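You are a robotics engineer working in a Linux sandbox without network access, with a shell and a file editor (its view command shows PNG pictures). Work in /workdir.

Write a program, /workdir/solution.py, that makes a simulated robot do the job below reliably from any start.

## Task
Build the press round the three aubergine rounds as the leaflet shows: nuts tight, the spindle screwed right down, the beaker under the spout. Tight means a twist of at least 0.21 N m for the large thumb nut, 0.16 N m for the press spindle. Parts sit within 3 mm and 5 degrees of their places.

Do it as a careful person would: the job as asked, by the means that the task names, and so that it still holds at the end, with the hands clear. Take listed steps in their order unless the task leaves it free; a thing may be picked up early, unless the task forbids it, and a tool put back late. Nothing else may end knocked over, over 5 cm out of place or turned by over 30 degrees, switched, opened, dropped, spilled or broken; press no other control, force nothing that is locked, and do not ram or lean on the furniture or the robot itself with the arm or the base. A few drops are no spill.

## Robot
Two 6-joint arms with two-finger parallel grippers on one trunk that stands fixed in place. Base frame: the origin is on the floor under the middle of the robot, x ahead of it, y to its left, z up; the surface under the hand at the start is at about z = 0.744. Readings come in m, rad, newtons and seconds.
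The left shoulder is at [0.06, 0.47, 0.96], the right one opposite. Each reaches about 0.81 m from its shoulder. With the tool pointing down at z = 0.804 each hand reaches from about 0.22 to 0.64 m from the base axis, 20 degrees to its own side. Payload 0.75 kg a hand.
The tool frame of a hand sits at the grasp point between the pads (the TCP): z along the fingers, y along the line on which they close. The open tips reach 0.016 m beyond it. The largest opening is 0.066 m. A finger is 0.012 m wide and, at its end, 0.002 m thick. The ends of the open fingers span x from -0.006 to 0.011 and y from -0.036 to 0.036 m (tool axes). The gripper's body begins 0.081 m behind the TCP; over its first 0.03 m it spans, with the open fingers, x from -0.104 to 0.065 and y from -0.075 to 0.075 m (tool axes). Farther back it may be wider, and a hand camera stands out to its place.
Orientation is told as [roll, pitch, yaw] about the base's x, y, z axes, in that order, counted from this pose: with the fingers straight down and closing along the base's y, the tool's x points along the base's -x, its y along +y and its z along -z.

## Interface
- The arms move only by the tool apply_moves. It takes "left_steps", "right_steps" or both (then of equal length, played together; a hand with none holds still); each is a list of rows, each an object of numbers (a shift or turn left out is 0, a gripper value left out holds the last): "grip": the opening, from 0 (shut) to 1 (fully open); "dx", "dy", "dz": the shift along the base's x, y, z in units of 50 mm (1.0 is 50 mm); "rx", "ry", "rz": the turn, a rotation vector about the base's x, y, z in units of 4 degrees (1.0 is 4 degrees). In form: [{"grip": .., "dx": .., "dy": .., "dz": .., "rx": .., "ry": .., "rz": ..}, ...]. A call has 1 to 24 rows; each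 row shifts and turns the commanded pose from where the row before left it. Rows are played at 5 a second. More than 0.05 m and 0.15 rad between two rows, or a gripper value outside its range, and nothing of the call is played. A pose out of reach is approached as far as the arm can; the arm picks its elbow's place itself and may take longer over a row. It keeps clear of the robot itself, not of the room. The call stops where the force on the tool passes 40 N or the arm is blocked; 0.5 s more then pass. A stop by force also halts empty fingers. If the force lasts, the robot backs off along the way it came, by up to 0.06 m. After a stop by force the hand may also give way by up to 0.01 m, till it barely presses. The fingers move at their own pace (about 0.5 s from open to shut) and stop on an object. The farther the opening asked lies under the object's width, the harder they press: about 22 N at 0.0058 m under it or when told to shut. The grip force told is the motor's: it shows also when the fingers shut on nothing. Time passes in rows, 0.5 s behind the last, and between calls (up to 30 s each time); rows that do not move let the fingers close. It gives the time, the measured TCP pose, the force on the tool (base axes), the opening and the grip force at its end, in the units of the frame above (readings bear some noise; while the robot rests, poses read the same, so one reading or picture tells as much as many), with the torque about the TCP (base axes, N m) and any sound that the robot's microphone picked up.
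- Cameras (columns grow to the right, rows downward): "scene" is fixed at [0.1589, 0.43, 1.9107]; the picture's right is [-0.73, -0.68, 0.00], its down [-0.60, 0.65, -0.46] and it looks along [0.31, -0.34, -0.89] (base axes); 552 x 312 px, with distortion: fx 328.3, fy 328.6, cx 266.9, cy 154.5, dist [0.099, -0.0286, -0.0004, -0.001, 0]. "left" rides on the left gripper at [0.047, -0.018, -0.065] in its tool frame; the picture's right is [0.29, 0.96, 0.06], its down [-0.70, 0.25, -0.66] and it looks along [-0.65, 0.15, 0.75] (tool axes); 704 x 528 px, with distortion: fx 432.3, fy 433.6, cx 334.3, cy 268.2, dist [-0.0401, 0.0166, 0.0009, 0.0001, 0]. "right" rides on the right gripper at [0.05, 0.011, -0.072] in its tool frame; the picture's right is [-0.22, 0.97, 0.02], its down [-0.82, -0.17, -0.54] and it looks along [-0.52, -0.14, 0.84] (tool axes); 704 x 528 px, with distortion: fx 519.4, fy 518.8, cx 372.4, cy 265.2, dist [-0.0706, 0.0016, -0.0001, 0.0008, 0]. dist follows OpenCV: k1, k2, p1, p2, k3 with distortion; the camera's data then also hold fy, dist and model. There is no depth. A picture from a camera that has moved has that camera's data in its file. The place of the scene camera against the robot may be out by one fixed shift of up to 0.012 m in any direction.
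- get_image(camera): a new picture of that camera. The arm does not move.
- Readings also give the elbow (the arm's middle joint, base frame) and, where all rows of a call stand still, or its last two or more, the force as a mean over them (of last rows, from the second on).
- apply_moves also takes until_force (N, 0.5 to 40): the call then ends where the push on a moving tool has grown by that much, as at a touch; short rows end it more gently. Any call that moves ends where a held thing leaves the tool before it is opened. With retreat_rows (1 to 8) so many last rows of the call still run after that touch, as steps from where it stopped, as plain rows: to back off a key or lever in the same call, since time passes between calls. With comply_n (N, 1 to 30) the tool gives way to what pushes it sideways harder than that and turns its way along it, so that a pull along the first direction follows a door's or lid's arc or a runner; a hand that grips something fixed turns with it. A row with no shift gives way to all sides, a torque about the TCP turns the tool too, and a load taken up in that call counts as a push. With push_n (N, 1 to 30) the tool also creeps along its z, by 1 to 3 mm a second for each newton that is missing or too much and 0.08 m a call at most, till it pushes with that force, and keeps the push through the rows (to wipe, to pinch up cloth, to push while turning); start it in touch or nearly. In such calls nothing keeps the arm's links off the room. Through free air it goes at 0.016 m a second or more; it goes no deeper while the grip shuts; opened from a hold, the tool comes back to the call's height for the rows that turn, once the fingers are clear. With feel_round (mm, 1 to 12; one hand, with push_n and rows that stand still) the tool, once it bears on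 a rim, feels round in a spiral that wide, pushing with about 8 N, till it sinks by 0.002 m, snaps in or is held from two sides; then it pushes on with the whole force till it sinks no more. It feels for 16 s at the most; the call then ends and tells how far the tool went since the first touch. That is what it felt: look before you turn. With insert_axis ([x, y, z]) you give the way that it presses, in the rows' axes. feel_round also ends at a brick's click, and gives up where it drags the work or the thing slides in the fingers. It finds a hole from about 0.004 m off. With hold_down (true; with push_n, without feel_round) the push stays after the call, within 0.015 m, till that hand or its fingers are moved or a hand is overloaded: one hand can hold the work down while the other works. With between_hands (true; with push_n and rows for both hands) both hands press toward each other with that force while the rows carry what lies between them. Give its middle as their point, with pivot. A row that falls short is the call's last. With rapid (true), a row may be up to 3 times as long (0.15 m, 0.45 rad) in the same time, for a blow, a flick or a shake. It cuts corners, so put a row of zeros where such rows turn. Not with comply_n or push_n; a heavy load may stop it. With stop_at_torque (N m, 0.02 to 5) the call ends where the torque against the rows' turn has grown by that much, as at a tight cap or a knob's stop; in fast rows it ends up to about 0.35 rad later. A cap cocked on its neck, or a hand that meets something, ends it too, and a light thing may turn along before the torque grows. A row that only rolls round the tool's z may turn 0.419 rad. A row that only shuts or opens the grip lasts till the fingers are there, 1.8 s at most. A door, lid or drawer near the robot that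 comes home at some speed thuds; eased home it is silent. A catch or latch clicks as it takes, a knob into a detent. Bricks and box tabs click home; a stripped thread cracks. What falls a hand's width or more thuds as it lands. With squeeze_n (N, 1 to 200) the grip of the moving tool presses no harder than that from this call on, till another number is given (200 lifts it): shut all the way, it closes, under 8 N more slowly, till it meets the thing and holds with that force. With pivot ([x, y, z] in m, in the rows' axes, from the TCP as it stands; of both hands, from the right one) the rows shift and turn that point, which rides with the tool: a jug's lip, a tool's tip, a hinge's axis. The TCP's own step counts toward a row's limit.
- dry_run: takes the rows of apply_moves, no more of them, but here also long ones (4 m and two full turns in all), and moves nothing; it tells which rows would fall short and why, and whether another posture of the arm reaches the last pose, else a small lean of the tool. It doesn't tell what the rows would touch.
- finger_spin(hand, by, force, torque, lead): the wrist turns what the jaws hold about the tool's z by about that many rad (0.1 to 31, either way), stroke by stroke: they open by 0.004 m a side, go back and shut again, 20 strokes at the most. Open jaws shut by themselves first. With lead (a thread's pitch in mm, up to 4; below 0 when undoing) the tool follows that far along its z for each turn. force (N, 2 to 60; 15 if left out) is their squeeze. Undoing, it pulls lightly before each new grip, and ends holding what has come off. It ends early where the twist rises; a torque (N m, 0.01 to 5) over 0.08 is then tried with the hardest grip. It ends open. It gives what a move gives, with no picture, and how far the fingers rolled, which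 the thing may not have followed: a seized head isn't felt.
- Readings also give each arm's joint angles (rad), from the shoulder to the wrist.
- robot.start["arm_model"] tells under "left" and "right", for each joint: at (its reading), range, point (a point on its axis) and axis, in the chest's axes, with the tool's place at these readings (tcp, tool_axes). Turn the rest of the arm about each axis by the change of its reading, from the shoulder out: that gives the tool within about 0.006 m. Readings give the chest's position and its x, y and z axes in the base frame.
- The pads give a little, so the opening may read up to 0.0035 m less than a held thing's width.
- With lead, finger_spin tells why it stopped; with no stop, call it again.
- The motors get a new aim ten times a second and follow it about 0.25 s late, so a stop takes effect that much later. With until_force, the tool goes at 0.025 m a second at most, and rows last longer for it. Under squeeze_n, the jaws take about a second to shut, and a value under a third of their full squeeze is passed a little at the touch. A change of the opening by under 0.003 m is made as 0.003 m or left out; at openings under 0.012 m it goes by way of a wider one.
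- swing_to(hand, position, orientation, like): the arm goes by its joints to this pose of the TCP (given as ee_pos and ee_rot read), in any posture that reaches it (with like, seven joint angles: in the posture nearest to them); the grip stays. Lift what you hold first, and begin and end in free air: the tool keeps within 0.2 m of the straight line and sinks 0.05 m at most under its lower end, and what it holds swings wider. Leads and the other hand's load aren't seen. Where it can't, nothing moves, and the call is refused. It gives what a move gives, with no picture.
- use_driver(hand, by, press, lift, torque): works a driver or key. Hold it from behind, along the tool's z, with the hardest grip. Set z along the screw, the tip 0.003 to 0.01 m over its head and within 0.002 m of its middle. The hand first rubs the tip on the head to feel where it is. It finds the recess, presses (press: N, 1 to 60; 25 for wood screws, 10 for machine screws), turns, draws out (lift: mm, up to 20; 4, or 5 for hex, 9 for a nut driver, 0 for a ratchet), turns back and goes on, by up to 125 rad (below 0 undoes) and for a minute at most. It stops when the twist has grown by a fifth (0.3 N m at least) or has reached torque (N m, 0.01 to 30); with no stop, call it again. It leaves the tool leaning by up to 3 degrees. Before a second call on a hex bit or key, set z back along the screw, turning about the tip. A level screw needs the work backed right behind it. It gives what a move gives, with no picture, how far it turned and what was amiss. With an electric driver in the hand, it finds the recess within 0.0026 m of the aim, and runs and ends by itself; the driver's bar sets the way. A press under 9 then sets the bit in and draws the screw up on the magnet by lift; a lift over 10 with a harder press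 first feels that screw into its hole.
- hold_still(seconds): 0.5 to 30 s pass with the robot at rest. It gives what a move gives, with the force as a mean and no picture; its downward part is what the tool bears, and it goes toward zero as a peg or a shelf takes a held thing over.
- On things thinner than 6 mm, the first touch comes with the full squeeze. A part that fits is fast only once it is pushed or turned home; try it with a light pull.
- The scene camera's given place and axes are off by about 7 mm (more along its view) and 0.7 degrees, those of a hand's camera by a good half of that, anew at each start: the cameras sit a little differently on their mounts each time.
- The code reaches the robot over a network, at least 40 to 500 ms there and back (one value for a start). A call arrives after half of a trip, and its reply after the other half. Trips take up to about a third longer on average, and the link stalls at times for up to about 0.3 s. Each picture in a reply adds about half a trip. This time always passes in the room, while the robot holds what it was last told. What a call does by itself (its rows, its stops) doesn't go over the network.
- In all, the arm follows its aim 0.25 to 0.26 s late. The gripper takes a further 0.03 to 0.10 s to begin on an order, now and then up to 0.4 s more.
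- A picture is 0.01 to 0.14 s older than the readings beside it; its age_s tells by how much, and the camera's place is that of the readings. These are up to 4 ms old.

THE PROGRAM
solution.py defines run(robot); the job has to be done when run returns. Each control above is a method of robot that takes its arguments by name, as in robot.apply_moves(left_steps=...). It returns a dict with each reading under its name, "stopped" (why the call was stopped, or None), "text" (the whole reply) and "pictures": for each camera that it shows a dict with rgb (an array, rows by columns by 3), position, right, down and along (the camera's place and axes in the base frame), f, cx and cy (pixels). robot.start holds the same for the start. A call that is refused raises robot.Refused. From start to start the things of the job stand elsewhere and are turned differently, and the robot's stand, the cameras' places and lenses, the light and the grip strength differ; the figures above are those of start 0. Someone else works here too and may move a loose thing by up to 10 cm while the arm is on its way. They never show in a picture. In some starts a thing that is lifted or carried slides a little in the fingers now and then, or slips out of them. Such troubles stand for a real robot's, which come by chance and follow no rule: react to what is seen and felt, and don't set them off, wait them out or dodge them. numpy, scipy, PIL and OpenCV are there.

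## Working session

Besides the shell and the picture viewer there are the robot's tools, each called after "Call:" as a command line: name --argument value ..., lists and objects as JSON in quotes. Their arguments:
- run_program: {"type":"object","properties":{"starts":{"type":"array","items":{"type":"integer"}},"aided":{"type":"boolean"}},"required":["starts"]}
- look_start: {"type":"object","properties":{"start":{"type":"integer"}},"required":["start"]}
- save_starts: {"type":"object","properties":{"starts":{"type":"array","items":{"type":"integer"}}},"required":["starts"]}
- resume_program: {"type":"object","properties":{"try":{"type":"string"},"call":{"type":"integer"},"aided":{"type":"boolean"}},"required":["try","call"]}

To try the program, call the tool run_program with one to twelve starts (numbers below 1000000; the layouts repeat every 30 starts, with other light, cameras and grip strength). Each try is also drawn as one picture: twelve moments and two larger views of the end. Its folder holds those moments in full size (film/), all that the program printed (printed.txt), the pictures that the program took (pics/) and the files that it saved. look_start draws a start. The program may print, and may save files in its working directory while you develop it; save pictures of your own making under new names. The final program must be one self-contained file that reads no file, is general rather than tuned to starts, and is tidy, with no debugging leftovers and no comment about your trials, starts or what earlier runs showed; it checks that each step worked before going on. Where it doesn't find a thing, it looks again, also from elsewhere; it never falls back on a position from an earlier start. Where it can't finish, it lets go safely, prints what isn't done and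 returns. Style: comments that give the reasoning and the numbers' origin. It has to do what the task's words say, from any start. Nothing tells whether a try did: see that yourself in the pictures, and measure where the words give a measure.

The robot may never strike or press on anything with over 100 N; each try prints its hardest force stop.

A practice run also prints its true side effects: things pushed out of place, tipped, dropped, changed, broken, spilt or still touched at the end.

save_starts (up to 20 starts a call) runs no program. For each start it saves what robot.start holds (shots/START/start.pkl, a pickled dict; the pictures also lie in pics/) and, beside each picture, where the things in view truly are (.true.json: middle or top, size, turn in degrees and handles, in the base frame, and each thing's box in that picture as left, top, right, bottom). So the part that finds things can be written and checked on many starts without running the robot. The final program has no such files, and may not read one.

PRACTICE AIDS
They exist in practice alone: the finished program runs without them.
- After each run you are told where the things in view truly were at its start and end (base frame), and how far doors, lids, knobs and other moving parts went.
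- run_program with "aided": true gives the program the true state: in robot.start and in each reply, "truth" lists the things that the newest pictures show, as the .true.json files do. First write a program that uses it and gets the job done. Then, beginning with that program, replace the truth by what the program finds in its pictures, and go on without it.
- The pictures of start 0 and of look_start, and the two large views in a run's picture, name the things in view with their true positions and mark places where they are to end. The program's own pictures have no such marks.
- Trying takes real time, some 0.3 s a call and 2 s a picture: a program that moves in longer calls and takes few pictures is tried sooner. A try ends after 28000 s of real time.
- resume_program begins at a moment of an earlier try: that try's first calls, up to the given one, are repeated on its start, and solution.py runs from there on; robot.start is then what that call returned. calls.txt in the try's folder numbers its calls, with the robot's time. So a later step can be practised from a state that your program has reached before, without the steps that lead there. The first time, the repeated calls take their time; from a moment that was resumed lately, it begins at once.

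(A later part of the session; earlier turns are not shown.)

```bash
cd /workdir && cat src/30_vision.py src/35_finding.py
```

```text
# ---------------------------------------------------------------- pictures

WAYS = 8                    # edges are sorted into so many directions
SPREADS = (7, 3, 1)         # px by which an edge may miss, from the rough search to the fine one
UNSEEN = 0.2                # what an edge scores where the camera can't tell


def doubled_slopes(image):
    """The squared slope with its angle doubled, so that the colours add up whichever side is the brighter."""
    gx, gy = (cv2.Sobel(image, -1, *order, scale=1 / 8) for order in ((1, 0), (0, 1)))
    parts = [cv2.transform(part, np.ones((1, 3), np.float32)) for part in (gx * gx - gy * gy, 2 * gx * gy)]
    return cv2.GaussianBlur(cv2.merge(parts), (0, 0), 0.7)


class Picture:
    """A picture with the lens's distortion taken out, and the camera's pose T."""

    def __init__(self, data):
        rgb = np.asarray(data["rgb"], np.uint8)
        self.K = np.array([[data["f"], 0, data["cx"]], [0, data.get("fy", data["f"]), data["cy"]], [0, 0, 1]])
        lens = np.array(data.get("dist", np.zeros(5)), float)
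        maps = cv2.initUndistortRectifyMap(self.K, lens, None, self.K, rgb.shape[1::-1], cv2.CV_32FC1)
        self.rgb = cv2.remap(rgb, *maps, cv2.INTER_CUBIC, borderMode=cv2.BORDER_REPLICATE)
        u, _, vt = np.linalg.svd(np.c_[data["right"], data["down"], data["along"]])
        self.T = frame(u @ vt, data["position"])
        self.screens = []       # what stood in the way when it was taken, and has moved since
        self.cover(Shape(), self.T)

    @property
    def eye(self):
        return self.T[:3, 3]

    def pixels(self, points):
        Q = (points - self.eye) @ self.T[:3, :3]
        return Q[..., :2] / np.maximum(Q[..., 2:], 1 * MM) * self.K.diagonal()[:2] + self.K[:2, 2]

    def pixel_rates(self, points, origin):
        """How the points' pixels move as they are nudged about origin: n x 6 x 2."""
        moves = np.concatenate([np.broadcast_to(np.eye(3), (len(points), 3, 3)),
                                np.cross(np.eye(3), (points - origin)[:, None])], 1)
        return (self.pixels(points[:, None] + 1e-6 * moves) - self.pixels(points)[:, None]) / 1e-6

    def cells(self, pixels):
        rows, columns = self.free.shape
        return (np.clip(pixels[..., 1] + 0.5, 0, rows - 1).astype(np.int32),
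                np.clip(pixels[..., 0] + 0.5, 0, columns - 1).astype(np.int32))

    def shows(self, points):
        return self.free[self.cells(self.pixels(points))] > 0

    def cover(self, shape, T):
        """Mark the picture's rim, and what the shape hides, as unusable."""
        self.free = np.pad(np.ones(np.subtract(self.rgb.shape[:2], 6), np.uint8), 3)
        for corners in shape.corners:
            P = put(T, corners)
            P = np.concatenate([P + (P[:, None] - P) * k for k in np.linspace(0, 0.5, 6)]).reshape(-1, 3)
            hull = cv2.convexHull(np.clip(self.pixels(P), -9000, 9000).astype(np.int32))
            cv2.fillConvexPoly(self.free, hull, 0)
            cv2.polylines(self.free, [hull], True, 0, 9)

    @property
    @lru_cache(13)
    def smooth(self):
        return cv2.GaussianBlur(self.rgb.astype(np.float32), (0, 0), 0.7)

    @property
    @lru_cache(1)
    def slopes(self):
        """Size and direction of the colour's change at each pixel."""
        a, b = cv2.split(doubled_slopes(self.smooth))
        return np.sqrt(np.hypot(a, b)), np.arctan2(b, a) / 2

    @cached_property
    def grain(self):
        """The slope that noise alone gives: most of a picture is plain."""
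        return max(0.5, float(np.percentile(self.slopes[0][::4, ::4], 40)))

    @cached_property
    def light(self):
        return float(np.median(self.rgb.max(2)[self.free > 0]))

    @property
    @lru_cache(13)
    def edge_maps(self):
        """For each spread and direction: how clear an edge there is near each pixel, of 255."""
        size, angle = self.slopes
        y, x = np.indices(size.shape, np.float32)
        clear = 255 * self.free * size ** 2 / (size ** 2 + (3.5 * self.grain) ** 2)
        for way in (1, -1):
            clear *= size >= cv2.remap(size, x + way * np.cos(angle), y + way * np.sin(angle), cv2.INTER_LINEAR)
        at = clear > 40
        thin = np.zeros((WAYS, *size.shape), np.uint8)
        for k in range(WAYS):
            thin[k][at] = clear[at] * np.clip(2 - 1.7 * abs(wrap(angle[at] * WAYS / np.pi - k, WAYS)), 0, 1)
        maps = []
        for spread in SPREADS:
            disc = cv2.getStructuringElement(cv2.MORPH_ELLIPSE, (2 * spread + 1,) * 2)
            wide = np.array([cv2.GaussianBlur(cv2.dilate(m, disc), (0, 0), 0.2 + 0.45 * spread) for m in thin])
            # In clutter, edges run every way and prove little.
            clutter = (wide.sum(0, np.uint16) // (2 * WAYS)).astype(np.uint8)
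            wide = np.where(self.free, wide - np.minimum(wide, clutter), np.uint8(255 * UNSEEN))
            maps.append(wide[:, ::2, ::2].copy() if spread > 1 else wide)
        return maps

    def nearest_edges(self, pixels, normals, reach):
        """For each pixel: how far along its normal the likeliest edge lies, and how clear it is."""
        steps = np.arange(-reach - 2, reach + 3)
        line = (pixels[:, None] + normals[:, None] * steps[:, None]).astype(np.float32)
        along = np.float32(normals[:, None, ::-1] * [1, -1])
        colours = sum(cv2.remap(self.smooth, line + along * k, None, cv2.INTER_LINEAR) for k in (-2, 0, 2)) / 3
        slope = norm(colours[:, 2:] - colours[:, :-2]) / 2 / self.grain
        slope *= cv2.remap(self.free, line[:, 1:-1], None, cv2.INTER_NEAREST)
        a, b, c = slope[:, :-2], slope[:, 1:-1], slope[:, 2:]
        offsets = steps[2:-2] + np.clip((a - c) / (2 * a - 4 * b + 2 * c - 1e-6), -0.5, 0.5)
        clear = ((b > a) & (b >= c) & (a * c > 0) & (b > 2)) * b / (b + 6)
        best = np.arange(len(pixels)), (clear * np.exp(-(offsets / reach) ** 2)).argmax(1)
        return offsets[best], clear[best]


class Outline:
    """The edges of a body that a picture should show, if the body is where it is thought to be."""

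    def __init__(self, picture, body, others=()):
        eye = put(inv(body.T), picture.eye)
        P, T, weight = body.shape.edges(eye)
        points = put(body.T, P)
        seen = np.flatnonzero((weight > 0) & picture.shows(points))
        lifted = P[seen] + unit(eye - P[seen]) * 2 * body.shape.rows[seen, 12:13]
        seen = seen[~body.shape.hides(lifted, eye, -0.8 * MM)]
        for other in (*others, *picture.screens):
            if other is not body and len(seen):
                there = inv(other.T)
                seen = seen[~other.shape.hides(put(there, points[seen]), put(there, picture.eye), 0.3 * MM)]
        self.picture = picture
        self.points, self.weight = points[seen], weight[seen]
        self.share = self.weight.sum() / (weight.sum() + 1e-9)
        self.pixels = picture.pixels(self.points)
        along = picture.pixels(self.points + T[seen] @ body.T[:3, :3].T * body.shape.step * MM) - self.pixels
        self.normals = unit(along)[:, ::-1] * [1, -1]
        # Points that crowd within a few pixels tell the same thing.
        self.weight = self.weight * np.minimum(norm(along) / 4, 1)
        self.ways = np.round(heading(self.normals.T) * WAYS / np.pi).astype(int) % WAYS

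    def scores(self, pixels, level):
        rows, columns = (index >> int(SPREADS[level] > 1) for index in self.picture.cells(pixels))
        return self.picture.edge_maps[level][self.ways, rows, columns] @ np.float32(self.weight) / 255

    def thin_out(self, most):
        keep = slice(None, None, len(self.points) // most + 1)
        self.points, self.weight = self.points[keep], self.weight[keep] * keep.step
        self.pixels, self.normals, self.ways = self.pixels[keep], self.normals[keep], self.ways[keep]
        return self


def doubt(shifts, turns, axes=np.eye(3), lever=(0, 0, 0)):
    """A root of a pose's covariance, from mm and degrees; lever leads from the point it turns about to its origin."""
    sizes = np.r_[np.broadcast_to(shifts, 3) * MM, np.broadcast_to(turns, 3) * DEG]
    root = np.kron(np.eye(2), axes[:3, :3]) * sizes
    root[:3, 3:] = np.cross(root[3:, 3:].T, lever).T
    return root


def either(a, b):
    """The doubt that two doubts add up to."""
    return np.linalg.cholesky(a @ a.T + b @ b.T)


def agreement(pictures, body, others=()):
    """How well the pictures show the body's edges (0 to 1), and from how many points that is judged."""
    outlines = [Outline(picture, body, others) for picture in pictures]
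    count = sum(o.weight.sum() for o in outlines)
    return sum(o.scores(o.pixels, -1) for o in outlines) / (count + 3), count


def search(pictures, body, spread, others=(), tries=1500):
    """Move the body to the pose within its doubt whose edges show best: many tries, of which the best breed."""
    outlines = [Outline(picture, body, others).thin_out(260) for picture in pictures]
    count = sum(o.weight.sum() for o in outlines)
    if count < 5:
        return
    rates = [np.einsum("nkp,kj->jnp", o.picture.pixel_rates(o.points, body.T[:3, 3]), spread).reshape(6, -1)
             for o in outlines]
    stacked = np.hstack(rates)
    moved = 2 * stacked @ stacked.T / stacked.shape[1]
    random = np.random.default_rng(0)
    x = random.normal(size=(tries, 6))
    for level, px in ((0, 4), (0, 3), (1, 2), (1, 1.3), (1, 0.8), (2, 0.5), (2, 0.3)):
        score = sum(o.scores(np.float32(x @ J).reshape(len(x), -1, 2) + np.float32(o.pixels), level)
                    for o, J in zip(outlines, rates)) / count
        best = x[np.argsort(0.004 * (x * x).sum(1) - score)[:tries // 40]]
        step = np.linalg.cholesky(np.linalg.inv(3 * moved / px ** 2 + 6 * np.eye(6)))
        x = np.r_[best, np.repeat(best, 12, 0) + random.normal(size=(12 * len(best), 6)) @ step.T]
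    body.T = nudged(body.T, spread @ best[0])


def refine(pictures, bodies, priors, others=(), reaches=(5, 4, 3, 2, 2)):
    """Fit edges by least squares. priors maps each picture or body that may move to (pose, doubt).

    Returns the information that the pictures gave, six rows for each of them.
    """
    slot = {mover: slice(6 * i, 6 * i + 6) for i, mover in enumerate(priors)}
    size = 6 * len(slot)
    for reach in reaches:
        J, offsets, weights = np.zeros((0, size)), np.zeros(0), np.zeros(0)
        for picture, body in itertools.product(pictures, bodies):
            outline = Outline(picture, body, [*bodies, *others])
            if len(outline.points):
                offset, clear = picture.nearest_edges(outline.pixels, outline.normals, reach)
                rows = np.zeros((len(offset), size))
                for mover, sign in ((body, 1), (picture, -1)):
                    if mover in slot:
                        rates = picture.pixel_rates(outline.points, mover.T[:3, 3])
                        rows[:, slot[mover]] = sign * np.einsum("nkp,np->nk", rates, outline.normals)
                J, offsets, weights = np.r_[J, rows], np.r_[offsets, offset], np.r_[weights, clear * outline.weight]
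        stiff, pull = np.zeros((size, size)), np.zeros(size)
        for mover, (T, spread) in priors.items():
            at = slot[mover]
            stiff[at, at] = np.linalg.inv(spread @ spread.T)
            pull[at] = stiff[at, at] @ gap(T, mover.T)
        x = np.zeros(size)
        for tolerance in (0.6 * reach, 0.45 * reach, 0.45 * reach):
            trust = weights / (1 + ((offsets - J @ x) / tolerance) ** 2) ** 2
            information = J.T @ (J * trust[:, None])
            x = np.linalg.solve(information + stiff, J.T @ (trust * offsets) + pull)
        for mover in priors:
            mover.T = nudged(mover.T, x[slot[mover]])
    return information


def match(pictures, body, spread, others=(), tries=1500):
    """Find the body's pose within its doubt. Tells how well it then shows."""
    before = body.T
    search(pictures, body, spread, others, tries)
    refine(pictures, [body], {body: (before, spread)}, others, (3, 3, 2, 2))
    return agreement(pictures, body, others)[0]
class Plan:
    """Level edges as on a drawing from above, layer by layer: an edge in a layer shows there from every side."""
    CELL, LAYER = 2 * MM, 3 * MM

    def __init__(self, pictures, low, high):
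        self.pictures, self.low = pictures, np.array(low)
        self.size = np.ceil((high - self.low) / self.CELL).astype(int)
        self.layers = {}

    def layer(self, index):
        """Edges as complex numbers (how clear, and twice the direction), and how dark it is there."""
        if index not in self.layers:
            total, views = np.zeros((*self.size, 3), np.float32), np.full(self.size, 0.5, np.float32)
            fine = self.CELL / 2
            sheet = np.array([[0, fine, self.low[0] - fine / 2], [fine, 0, self.low[1] - fine / 2],
                              [0, 0, index * self.LAYER], [0, 0, 1]])
            x, y = (self.low[k] + self.CELL * np.arange(self.size[k], dtype=np.float32) for k in (0, 1))
            for picture in self.pictures:
                H = picture.K @ (inv(picture.T) @ sheet)[:3]
                flat, free = (cv2.warpPerspective(image, H, 2 * self.size[::-1], flags=cv2.WARP_INVERSE_MAP | 1)
                              for image in (picture.smooth, picture.free))
                edges = doubled_slopes(flat)
                edges /= (cv2.magnitude(*cv2.split(edges)) + (4 * picture.grain) ** 2)[..., None]
                drop = (picture.eye[2] - index * self.LAYER) ** 2
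                steep = drop / (drop + (x[:, None] - picture.eye[0]) ** 2 + (y - picture.eye[1]) ** 2)
                weight = np.float32(free[::2, ::2] * steep ** 2)
                dark = np.clip(2.2 - 2.5 * flat[::2, ::2].max(2) / picture.light, 0, 1)
                edges = cv2.resize(edges, self.size[::-1], interpolation=cv2.INTER_AREA)
                total += np.dstack([edges, dark]) * weight[..., None]
                views += weight
            a, b, dark = cv2.split(cv2.GaussianBlur(total / views[..., None], (0, 0), 0.6))
            self.layers[index] = a + np.complex64(1j) * b, cv2.blur(dark, (5, 5))
        return self.layers[index]

    def under(self, point):
        """The layer of a point of a part, and the slices that pair the part's places with the point's."""
        i, j, k = np.round(point / [self.CELL, self.CELL, self.LAYER]).astype(int)
        rows, columns = self.size
        return (self.layer(k), np.s_[max(-i, 0):rows - i, max(-j, 0):columns - j],
                np.s_[max(i, 0):rows + i, max(j, 0):columns + j])

    def places(self, kind, rests, grounds, most):
        """The likeliest poses of a part that rests in one of the given ways, at any heading, with their scores."""
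        best, which, poses = np.zeros(self.size, np.float32), np.zeros(self.size, int), []
        for rest in rests:
            lying, eye = Shape().join(kind.shape, rest), np.array([1e-4, 1e-4, 10])
            points, tangents, weights = lying.edges(eye)
            seen = np.flatnonzero((weights > 0.25) & (abs(tangents[:, 2]) < 0.7) & ~lying.hides(points, eye, -1.2 * MM))
            seen = np.random.default_rng(0).permutation(seen)[:70]
            points, ways = points[seen], np.exp(2j * heading(tangents[seen].T))
            step = min(15 * DEG, 3.5 * MM / norm(points[:, :2]).max())
            for yaw, ground in itertools.product(np.arange(0, kind.period(rest) + 1e-9, step), grounds):
                T = shift(z=ground) @ turn(UP, yaw)
                total = np.zeros(self.size, np.complex64)
                for point, way in zip(put(T, points), np.complex64(ways * np.exp(2j * yaw) / len(ways))):
                    (edges, _), here, there = self.under(point)
                    total[here] += edges[there] * way
                score = total.real
                if kind.black is not None:
                    (_, dark), here, there = self.under(put(T @ rest, kind.black))
                    score[here] *= 0.3 + 1.7 * dark[there]
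                which[score > best] = len(poses)
                best = np.maximum(best, score)
                poses.append(T @ rest)
        peaks = np.argwhere(best == cv2.dilate(best, np.ones((9, 9))))
        peaks = peaks[np.argsort(-best[tuple(peaks.T)])[:most]]
        return [(best[i, j], shift(*self.low + self.CELL * np.array([i, j])) @ poses[which[i, j]]) for i, j in peaks]


def red_ring(picture, height):
    """Where a picture best shows the press's tray, a red ring round a grey floor, at about that height."""
    cell = 3 * MM
    grid = np.moveaxis(np.mgrid[0.3:0.8:cell, -0.35:0.4:cell, height:height + 0.5], 0, -1)[:, :, 0]
    flat = cv2.remap(picture.smooth, np.float32(picture.pixels(grid)), None, cv2.INTER_LINEAR) + 8
    radius = norm(np.moveaxis(np.mgrid[-22:23, -22:23], 0, -1)) * cell
    ring, floor = abs(radius - 54 * MM) < 9 * MM, radius < 32 * MM
    redness = np.log(flat[..., 0] / flat[..., 1])
    # The least red quarter of the ring counts, so that a red bar doesn't pass for it.
    quarter = ring * np.outer(*[np.arange(45) < 23] * 2)
    quarters = [cv2.filter2D(redness, -1, np.rot90(quarter / quarter.sum(), k).copy()) for k in range(4)]
    score = np.min(quarters, 0) - 0.7 * cv2.filter2D(redness, -1, floor / floor.sum())
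    return grid[np.unravel_index((score * picture.shows(grid)).argmax(), score.shape)]
```

```bash
cd /workdir && cat src/40_kinematics.py src/50_arms.py
```

```text
# ---------------------------------------------------------------- the arms' build (from arm_model)

UPPER_ARM, FOREARM, HAND, KINK = 0.30586, 0.3, 0.19975, 0.19597
# The joints are kept off their stops, off a straight elbow and off a straight wrist.
LOWEST = np.array([-1.45, -0.7, 0.48, -1.7, 0.25, -2.95])
HIGHEST = np.array([1.45, 1.19, 2.3, 1.7, 2.1, 2.95])
STOPS = np.array([[-3, -1.8, 0.25, -3, -1.8, -3.04], [3, 1.215, 3.1, 3, 2.19, 3.04]])
DOWN = np.diag([-1.0, 1, -1])
WIDEST = 0.066


def about(axis, angles):
    R = np.zeros((*np.shape(angles), 3, 3))
    i, j = (axis + 1) % 3, (axis + 2) % 3
    R[..., axis, axis] = 1
    R[..., i, i] = R[..., j, j] = np.cos(angles)
    R[..., j, i] = np.sin(angles)
    R[..., i, j] = -R[..., j, i]
    return R


def frames(R, p):
    T = np.zeros((*np.broadcast_shapes(R.shape[:-2], np.shape(p)[:-1]), 4, 4))
    T[..., :3, :3], T[..., :3, 3], T[..., 3, 3] = R, p, 1
    return T


def leaned(toward, lean, roll=0.0):
    """Tool axes with the fingers leaning from straight down toward a heading."""
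    return about(2, toward) @ about(1, -lean) @ DOWN @ about(2, roll)


def links(shoulder, q):
    """Elbow, wrist and tool axes for the joints (waist, shoulder, elbow, roll, pitch, roll)."""
    waist = about(2, q[..., 0])
    elbow = shoulder + UPPER_ARM * (waist @ about(1, q[..., 1] + KINK - np.pi / 2))[..., 0]
    forearm = waist @ about(1, q[..., 1] + q[..., 2] - np.pi / 2)
    axes = forearm @ about(0, q[..., 3]) @ about(1, q[..., 4]) @ about(0, q[..., 5]) @ about(1, np.pi / 2)
    return elbow, elbow + FOREARM * forearm[..., 0], axes


def forward(shoulder, q):
    _, wrist, axes = links(shoulder, q)
    return frames(axes, wrist + HAND * axes[..., 2])


def tool_steps(a, b):
    """How the tool shifts and turns from each of the joints a to those of b."""
    A, B = forward(0, a), forward(0, b)
    turns = Rotation.from_matrix(B[..., :3, :3] @ A[..., :3, :3].swapaxes(-1, -2)).as_rotvec()
    return np.c_[(B - A)[:, :3, 3], turns]


def joint_rates(q):
    """How the tool shifts and turns with each joint: 6 x 6."""
    return tool_steps(q, q + 1e-6 * np.eye(6)).T / 1e-6


def row_shares(steps):
    """How much each step takes of what a row may do, 0.05 m and 0.15 rad."""
    return np.maximum(norm(steps[:, :3]) / 0.05, norm(steps[:, 3:]) / 0.15)


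def backward(shoulder, T):
    """The joints for tool poses, elbow up and wrist bent down. Out of reach, the arm comes out straight."""
    x, y, z = np.moveaxis(T[..., :3, 3] - HAND * T[..., :3, 2] - shoulder, -1, 0)
    cosine = (x * x + y * y + z * z - UPPER_ARM ** 2 - FOREARM ** 2) / (2 * UPPER_ARM * FOREARM)
    bend = np.arccos(np.clip(cosine, -1, 1))
    rise = np.arctan2(z, np.hypot(x, y)) + np.arctan2(FOREARM * np.sin(bend), UPPER_ARM + FOREARM * np.cos(bend))
    waist = np.arctan2(y, x)
    W = about(1, rise - bend) @ about(2, -waist) @ T[..., :3, :3] @ about(1, -np.pi / 2)
    return np.stack([waist, np.pi / 2 - KINK - rise, bend + KINK, np.arctan2(W[..., 1, 0], -W[..., 2, 0]),
                     np.arccos(np.clip(W[..., 0, 0], -1, 1)), np.arctan2(W[..., 0, 1], W[..., 0, 2])], -1)


def leeway(q):
    """How far (rad) the joints are from their limits; below 0 the pose can't be held."""
    return np.minimum(q - LOWEST, HIGHEST - q).min(-1)
# ---------------------------------------------------------------- driving the arms

# Friction leaves each joint so far (rad) behind its aim, whichever way it last went; measured in small steps.
SLACK = np.array([2, 17, 7.5, 3, 4.5, 2.7]) / 1000
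# Each joint also sags by so much (rad) per m of the hand's lever, and the shoulder's slack grows with that lever.
SAG = np.array([0, 46, 16, 28, 25, 0]) / 1000
# How far an arm may be from its drawing: joint zeros, the shoulder's seat, the camera's seat (m, rad).
FAULT_SIZES = np.r_[20, 8, 6, 40, 40, 50, [1.5] * 3, [8] * 3, [0.6] * 3, [4] * 3] / 1000
FULL_SQUEEZE = 200


class Mishap(Exception):
    """A step went wrong in a way that another attempt may mend."""


class Lost(Mishap):
    def __init__(self, part):
        super().__init__(f"the {part.kind.name} is not where it was")
        self.part = part


class Arm:
    def __init__(self, rig, side):
        start = rig.robot.start
        self.rig, self.side = rig, side
        self.sign = 1 if side == "left" else -1
        self.shoulder = np.add(start["chest position"], start["arm_model"][side]["point"][1])
        self.faults = np.zeros(18)
        self.held = self.hold = None        # the part in the fingers, and its pose in the tool frame
        self.read(start)
        self.way, self.bias, self.slack = np.zeros(6), np.zeros(6), SLACK.copy()
        self.aim = self.q + self.lag(self.q)
        self.lag_doubt = np.diag(np.r_[[0.002] * 3, [0.005] * 3, 0.2 * SLACK, 0.15 * SLACK] ** 2)
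        self.told_mount = inv(self.told) @ Picture(start["pictures"][side]).T
        self.mount = self.told_mount

    def read(self, reply):
        turned = Rotation.from_euler("xyz", reply[self.side + "_ee_rot"]).as_matrix()
        self.told = frame(turned @ DOWN, reply[self.side + "_ee_pos"])
        self.q = backward(self.shoulder, self.told)
        self.opening = reply[self.side + "_opening"]
        if self.held:
            self.held.T = self.T @ self.hold

    @property
    def other(self):
        return self.rig.arms[self.sign > 0]

    def forearm(self, q):
        elbow, wrist, _ = links(self.shoulder, q + self.faults[:6])
        along = unit(wrist - elbow)
        across = unit(np.cross(UP, along))
        return frames(np.stack([along, across, np.cross(along, across)], -1), elbow)

    def body(self):
        shape = Shape().join(hand_shape(round(self.opening / MM)), self.T, 0)
        return Body(shape.join(forearm_shape(), self.forearm(self.q)), np.eye(4))

    def clouds(self, q):
        """For each posture, points all over the hand, its load and the forearm."""
        load = [put(self.hold, self.held.kind.points)] if self.held else []
        hand = np.concatenate([*hand_points(round(self.opening / MM))[:2], *load])
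        return np.concatenate([put(self.true_pose(q), hand), put(self.forearm(q), forearm_points())], 1)

    def true_pose(self, q, faults=None):
        faults = self.faults if faults is None else faults
        return nudged(shift(*self.shoulder), faults[6:12]) @ forward(0, q + faults[:6])

    def joints(self, T):
        return backward(0, inv(nudged(shift(*self.shoulder), self.faults[6:12])) @ T) - self.faults[:6]

    def camera(self, faults=None):
        """The camera in the tool frame."""
        return nudged(np.eye(4), (self.faults if faults is None else faults)[12:]) @ self.mount

    @property
    def T(self):
        return self.true_pose(self.q)

    def look(self):
        picture = Picture(self.rig.robot.get_image(camera=self.side)["pictures"][self.side])
        self.q = backward(self.shoulder, picture.T @ inv(self.told_mount))
        picture.arm, picture.q, picture.opening = self, self.q, self.opening
        picture.screens = [self.other.body()]
        return self.place_camera(picture)

    def place_camera(self, picture):
        tool = self.true_pose(picture.q)
        picture.T = tool @ self.camera()
        picture.cover(fingers_shape(picture.opening), tool)
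        return picture

    def find_mount(self, pictures):
        """The open fingers, dark in every picture, show where the camera truly sits."""
        light = np.percentile([picture.rgb.max(2) for picture in pictures], 75, axis=0)
        shadow = np.minimum(light, np.percentile(light, 22) + 60)
        data = self.rig.robot.start["pictures"][self.side]
        picture = Picture({**data, "rgb": np.dstack([shadow] * 3), "dist": np.zeros(5)})
        picture.T, picture.grain = self.told_mount, 1.5
        fingers, spread = Body(fingers_shape(WIDEST), np.eye(4)), doubt(4.5, 0.25)
        search([picture], fingers, spread, tries=12000)
        refine([picture], [fingers], {fingers: (np.eye(4), spread)}, reaches=(10, 6, 4, 3, 2))
        picture.T = self.mount = inv(fingers.T) @ self.told_mount
        picture.cover(fingers.shape, np.eye(4))
        self.view = picture         # tells which points of the tool frame the camera sees

    def lag(self, q):
        lever = joint_rates(q)[2]
        return self.bias + SAG * lever + self.way * self.slack * [1, 0.1 - 1.9 * lever[1], 1, 1, 1, 1]

    def aims(self, path):
        """What to ask of the joints so that they follow the path in spite of their friction."""
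        # A joint with next to nothing to do is left in the middle of its slack, where nothing stirs it.
        busy = abs(np.array(path) - self.q).max(0) > np.array([0.5, 0.6, 1, 2, 1.5, 2]) / 1000
        out, last, self.way = [], self.q, np.zeros(6)
        for q in path:
            moves = busy & (abs(q - last) > 0.0004)
            self.way = np.where(moves, np.sign(q - last), self.way)
            last = np.where(moves, q, last)
            out.append(np.clip(q + self.lag(q), *STOPS))
        return out

    def learn_lag(self, travel):
        """A Kalman filter for the commanded pose, the sag and the slack, after a move through free air.

        Each call lands some 0.5 mm off at random, and leaves the commanded pose 0.3 mm further astray.
        """
        to_joints = np.linalg.pinv(joint_rates(self.q))
        travel = min(travel, 1)
        self.lag_doubt += np.diag(np.r_[[0.0003] * 3, [0.0005] * 3, 0.4 * travel * SLACK, 0.15 * travel * SLACK] ** 2)
        seen = np.c_[-to_joints, np.eye(6), np.diag(self.way)]
        scatter = to_joints @ doubt(0.45, 0.14)
        noise = scatter @ scatter.T + np.diag((0.0005 + self.slack * (self.way == 0)) ** 2)
        gain = self.lag_doubt @ seen.T @ np.linalg.inv(seen @ self.lag_doubt @ seen.T + noise)
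        change = gain @ (self.aim - self.q - self.lag(self.q))
        self.lag_doubt -= gain @ seen @ self.lag_doubt
        self.aim = self.aim + to_joints @ change[:6]
        self.bias += change[6:12]
        self.slack = np.clip(self.slack + change[12:], 0.4 * SLACK, 1.8 * SLACK)

    def rows(self, aims):
        rows = []
        for aim in aims:
            for count in itertools.count(int(abs(aim - self.aim).max() / 0.25) + 1):
                q = np.linspace(self.aim, aim, count + 1)
                steps = tool_steps(q[:-1], q[1:])
                if row_shares(steps).max() < 0.99:
                    break
            rows += [dict(zip(("dx", "dy", "dz", "rx", "ry", "rz"), step))
                     for step in (steps / np.repeat([0.05, 4 * DEG], 3)).tolist()]
            self.aim = aim
        return rows

    def reset_aim(self):
        """A row that fell short leaves the commanded pose out of reach; swing_to sets it outright."""
        self.aim = np.clip(self.q, LOWEST, HIGHEST)
        T = forward(self.shoulder, self.aim)
        self.rig.call("swing_to", hand=self.side, position=T[:3, 3].tolist(),
                      orientation=Rotation.from_matrix(T[:3, :3] @ DOWN).as_euler("xyz").tolist(),
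                      like=np.insert(self.aim, 2, 0).tolist())

    def line(self, T, step, start=None):
        """Joints along the straight way to T, so far apart."""
        start = self.T if start is None else start
        whole = gap(T, start)
        count = int(max(norm(whole[:3]), 0.2 * norm(whole[3:])) / step) + 1
        return [self.joints(nudged(start, whole * k / count)) for k in range(1, count + 1)]

    def follow(self, path, **how):
        return self.rig.play({self: path}, **how)

    def go(self, T, step=0.012, **how):
        path = self.line(T, step)
        return self.follow(path + path[-1:], **how)

    def grip(self, width, squeeze=FULL_SQUEEZE):
        self.rig.call("apply_moves", **{self.side + "_steps": [{"grip": min(width / WIDEST, 1)}]}, squeeze_n=squeeze)


class Rig:
    def __init__(self, robot):
        self.robot = robot
        self.arms = self.left, self.right = Arm(self, "left"), Arm(self, "right")

    def call(self, control, **arguments):
        try:
            reply = self.reply = getattr(self.robot, control)(**arguments)
        except self.robot.Refused as refusal:
            raise Mishap(f"{control} was refused: {refusal}") from refusal
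        for arm in self.arms:
            arm.read(reply)
        return reply

    def play(self, paths, touching=False, **options):
        """Lead arms along joint paths together. Tells whether they got through without a stop."""
        before = {arm: arm.q for arm in paths}
        through = self.send({arm: arm.rows(arm.aims(path)) for arm, path in paths.items()}, **options)
        for arm in paths:
            trace(arm, paths[arm], touching, through)
            if through and not touching:
                arm.learn_lag(abs(arm.q - before[arm]).max())
        return through

    def send(self, rows, **options):
        length = max(map(len, rows.values()))
        for first in range(0, length, 24):
            reply = self.call("apply_moves", **options, **{
                arm.side + "_steps": (steps + [{"dx": 0.0}] * (length - len(steps)))[first:first + 24]
                for arm, steps in rows.items()})
            cut_short = reply["stopped"] or "out of reach" in reply["text"]
            for arm in rows if cut_short else ():
                arm.aim = arm.q.copy()
                arm.lag_doubt[:6, :6] += doubt(4, 0.6) ** 2
                if not reply["stopped"]:
                    note("SHORT", [k + str(v) for k, v in reply.items() if "out of reach" in k])
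                    arm.reset_aim()
            for arm in rows:
                if arm.held and (arm.opening < 0.6 * MM or "left the tool" in (reply["stopped"] or "")):
                    part, arm.held = arm.held, None
                    raise Lost(part)
            if cut_short:
                return False
        return True

    def scene(self):
        return Picture(self.robot.get_image(camera="scene")["pictures"]["scene"])


def fit_faults(arms, press, sightings):
    """Set both arms' faults and the press's pose so that all pictures agree. Returns the press's size factor.

    Each sighting is a picture, the press's pose in its camera's frame, and the information on that pose.
    """
    weights = []
    for picture, _, information in sightings:
        # Beside the picture's own noise, an arm's pose is good to 0.4 mm and 0.1 degrees at the camera.
        noise = doubt(0.4, 0.1, lever=press.T[:3, 3] - picture.eye)
        weights.append(np.linalg.inv(np.linalg.cholesky(noise @ noise.T + 6 * np.linalg.inv(information + np.eye(6)))))
    # The press stands level, and that fixes the frame.
    sizes = np.r_[0.03, 0.03, 0.03, 0.0001, 0.0001, 0.2, 0.05, FAULT_SIZES, FAULT_SIZES]

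    def misfits(x):
        x, out = x * sizes, []
        for (picture, seen, _), weight in zip(sightings, weights):
            faults = x[7:].reshape(2, -1)[arms.index(picture.arm)]
            camera = picture.arm.true_pose(picture.q, faults) @ picture.arm.camera(faults)
            out.append(weight @ gap(camera @ frame(seen[:3, :3], seen[:3, 3] * (1 + x[6])), nudged(press.T, x[:6])))
        return np.array(out)

    x = np.zeros(len(sizes))
    for tolerance in (100, 20, 6, 6, 6):
        now = misfits(x)
        trust = 1 / (1 + (norm(now)[:, None] / tolerance) ** 2)
        J = np.array([((misfits(x + 1e-4 * d) - now) * trust).ravel() for d in np.eye(len(x))]).T / 1e-4
        x -= np.linalg.solve(J.T @ J + np.eye(len(x)), J.T @ (now * trust).ravel() + x)
    x *= sizes
    press.T = nudged(press.T, x[:6])
    for arm, faults in zip(arms, x[7:].reshape(2, -1)):
        arm.faults = faults
    return 1 + x[6]
```

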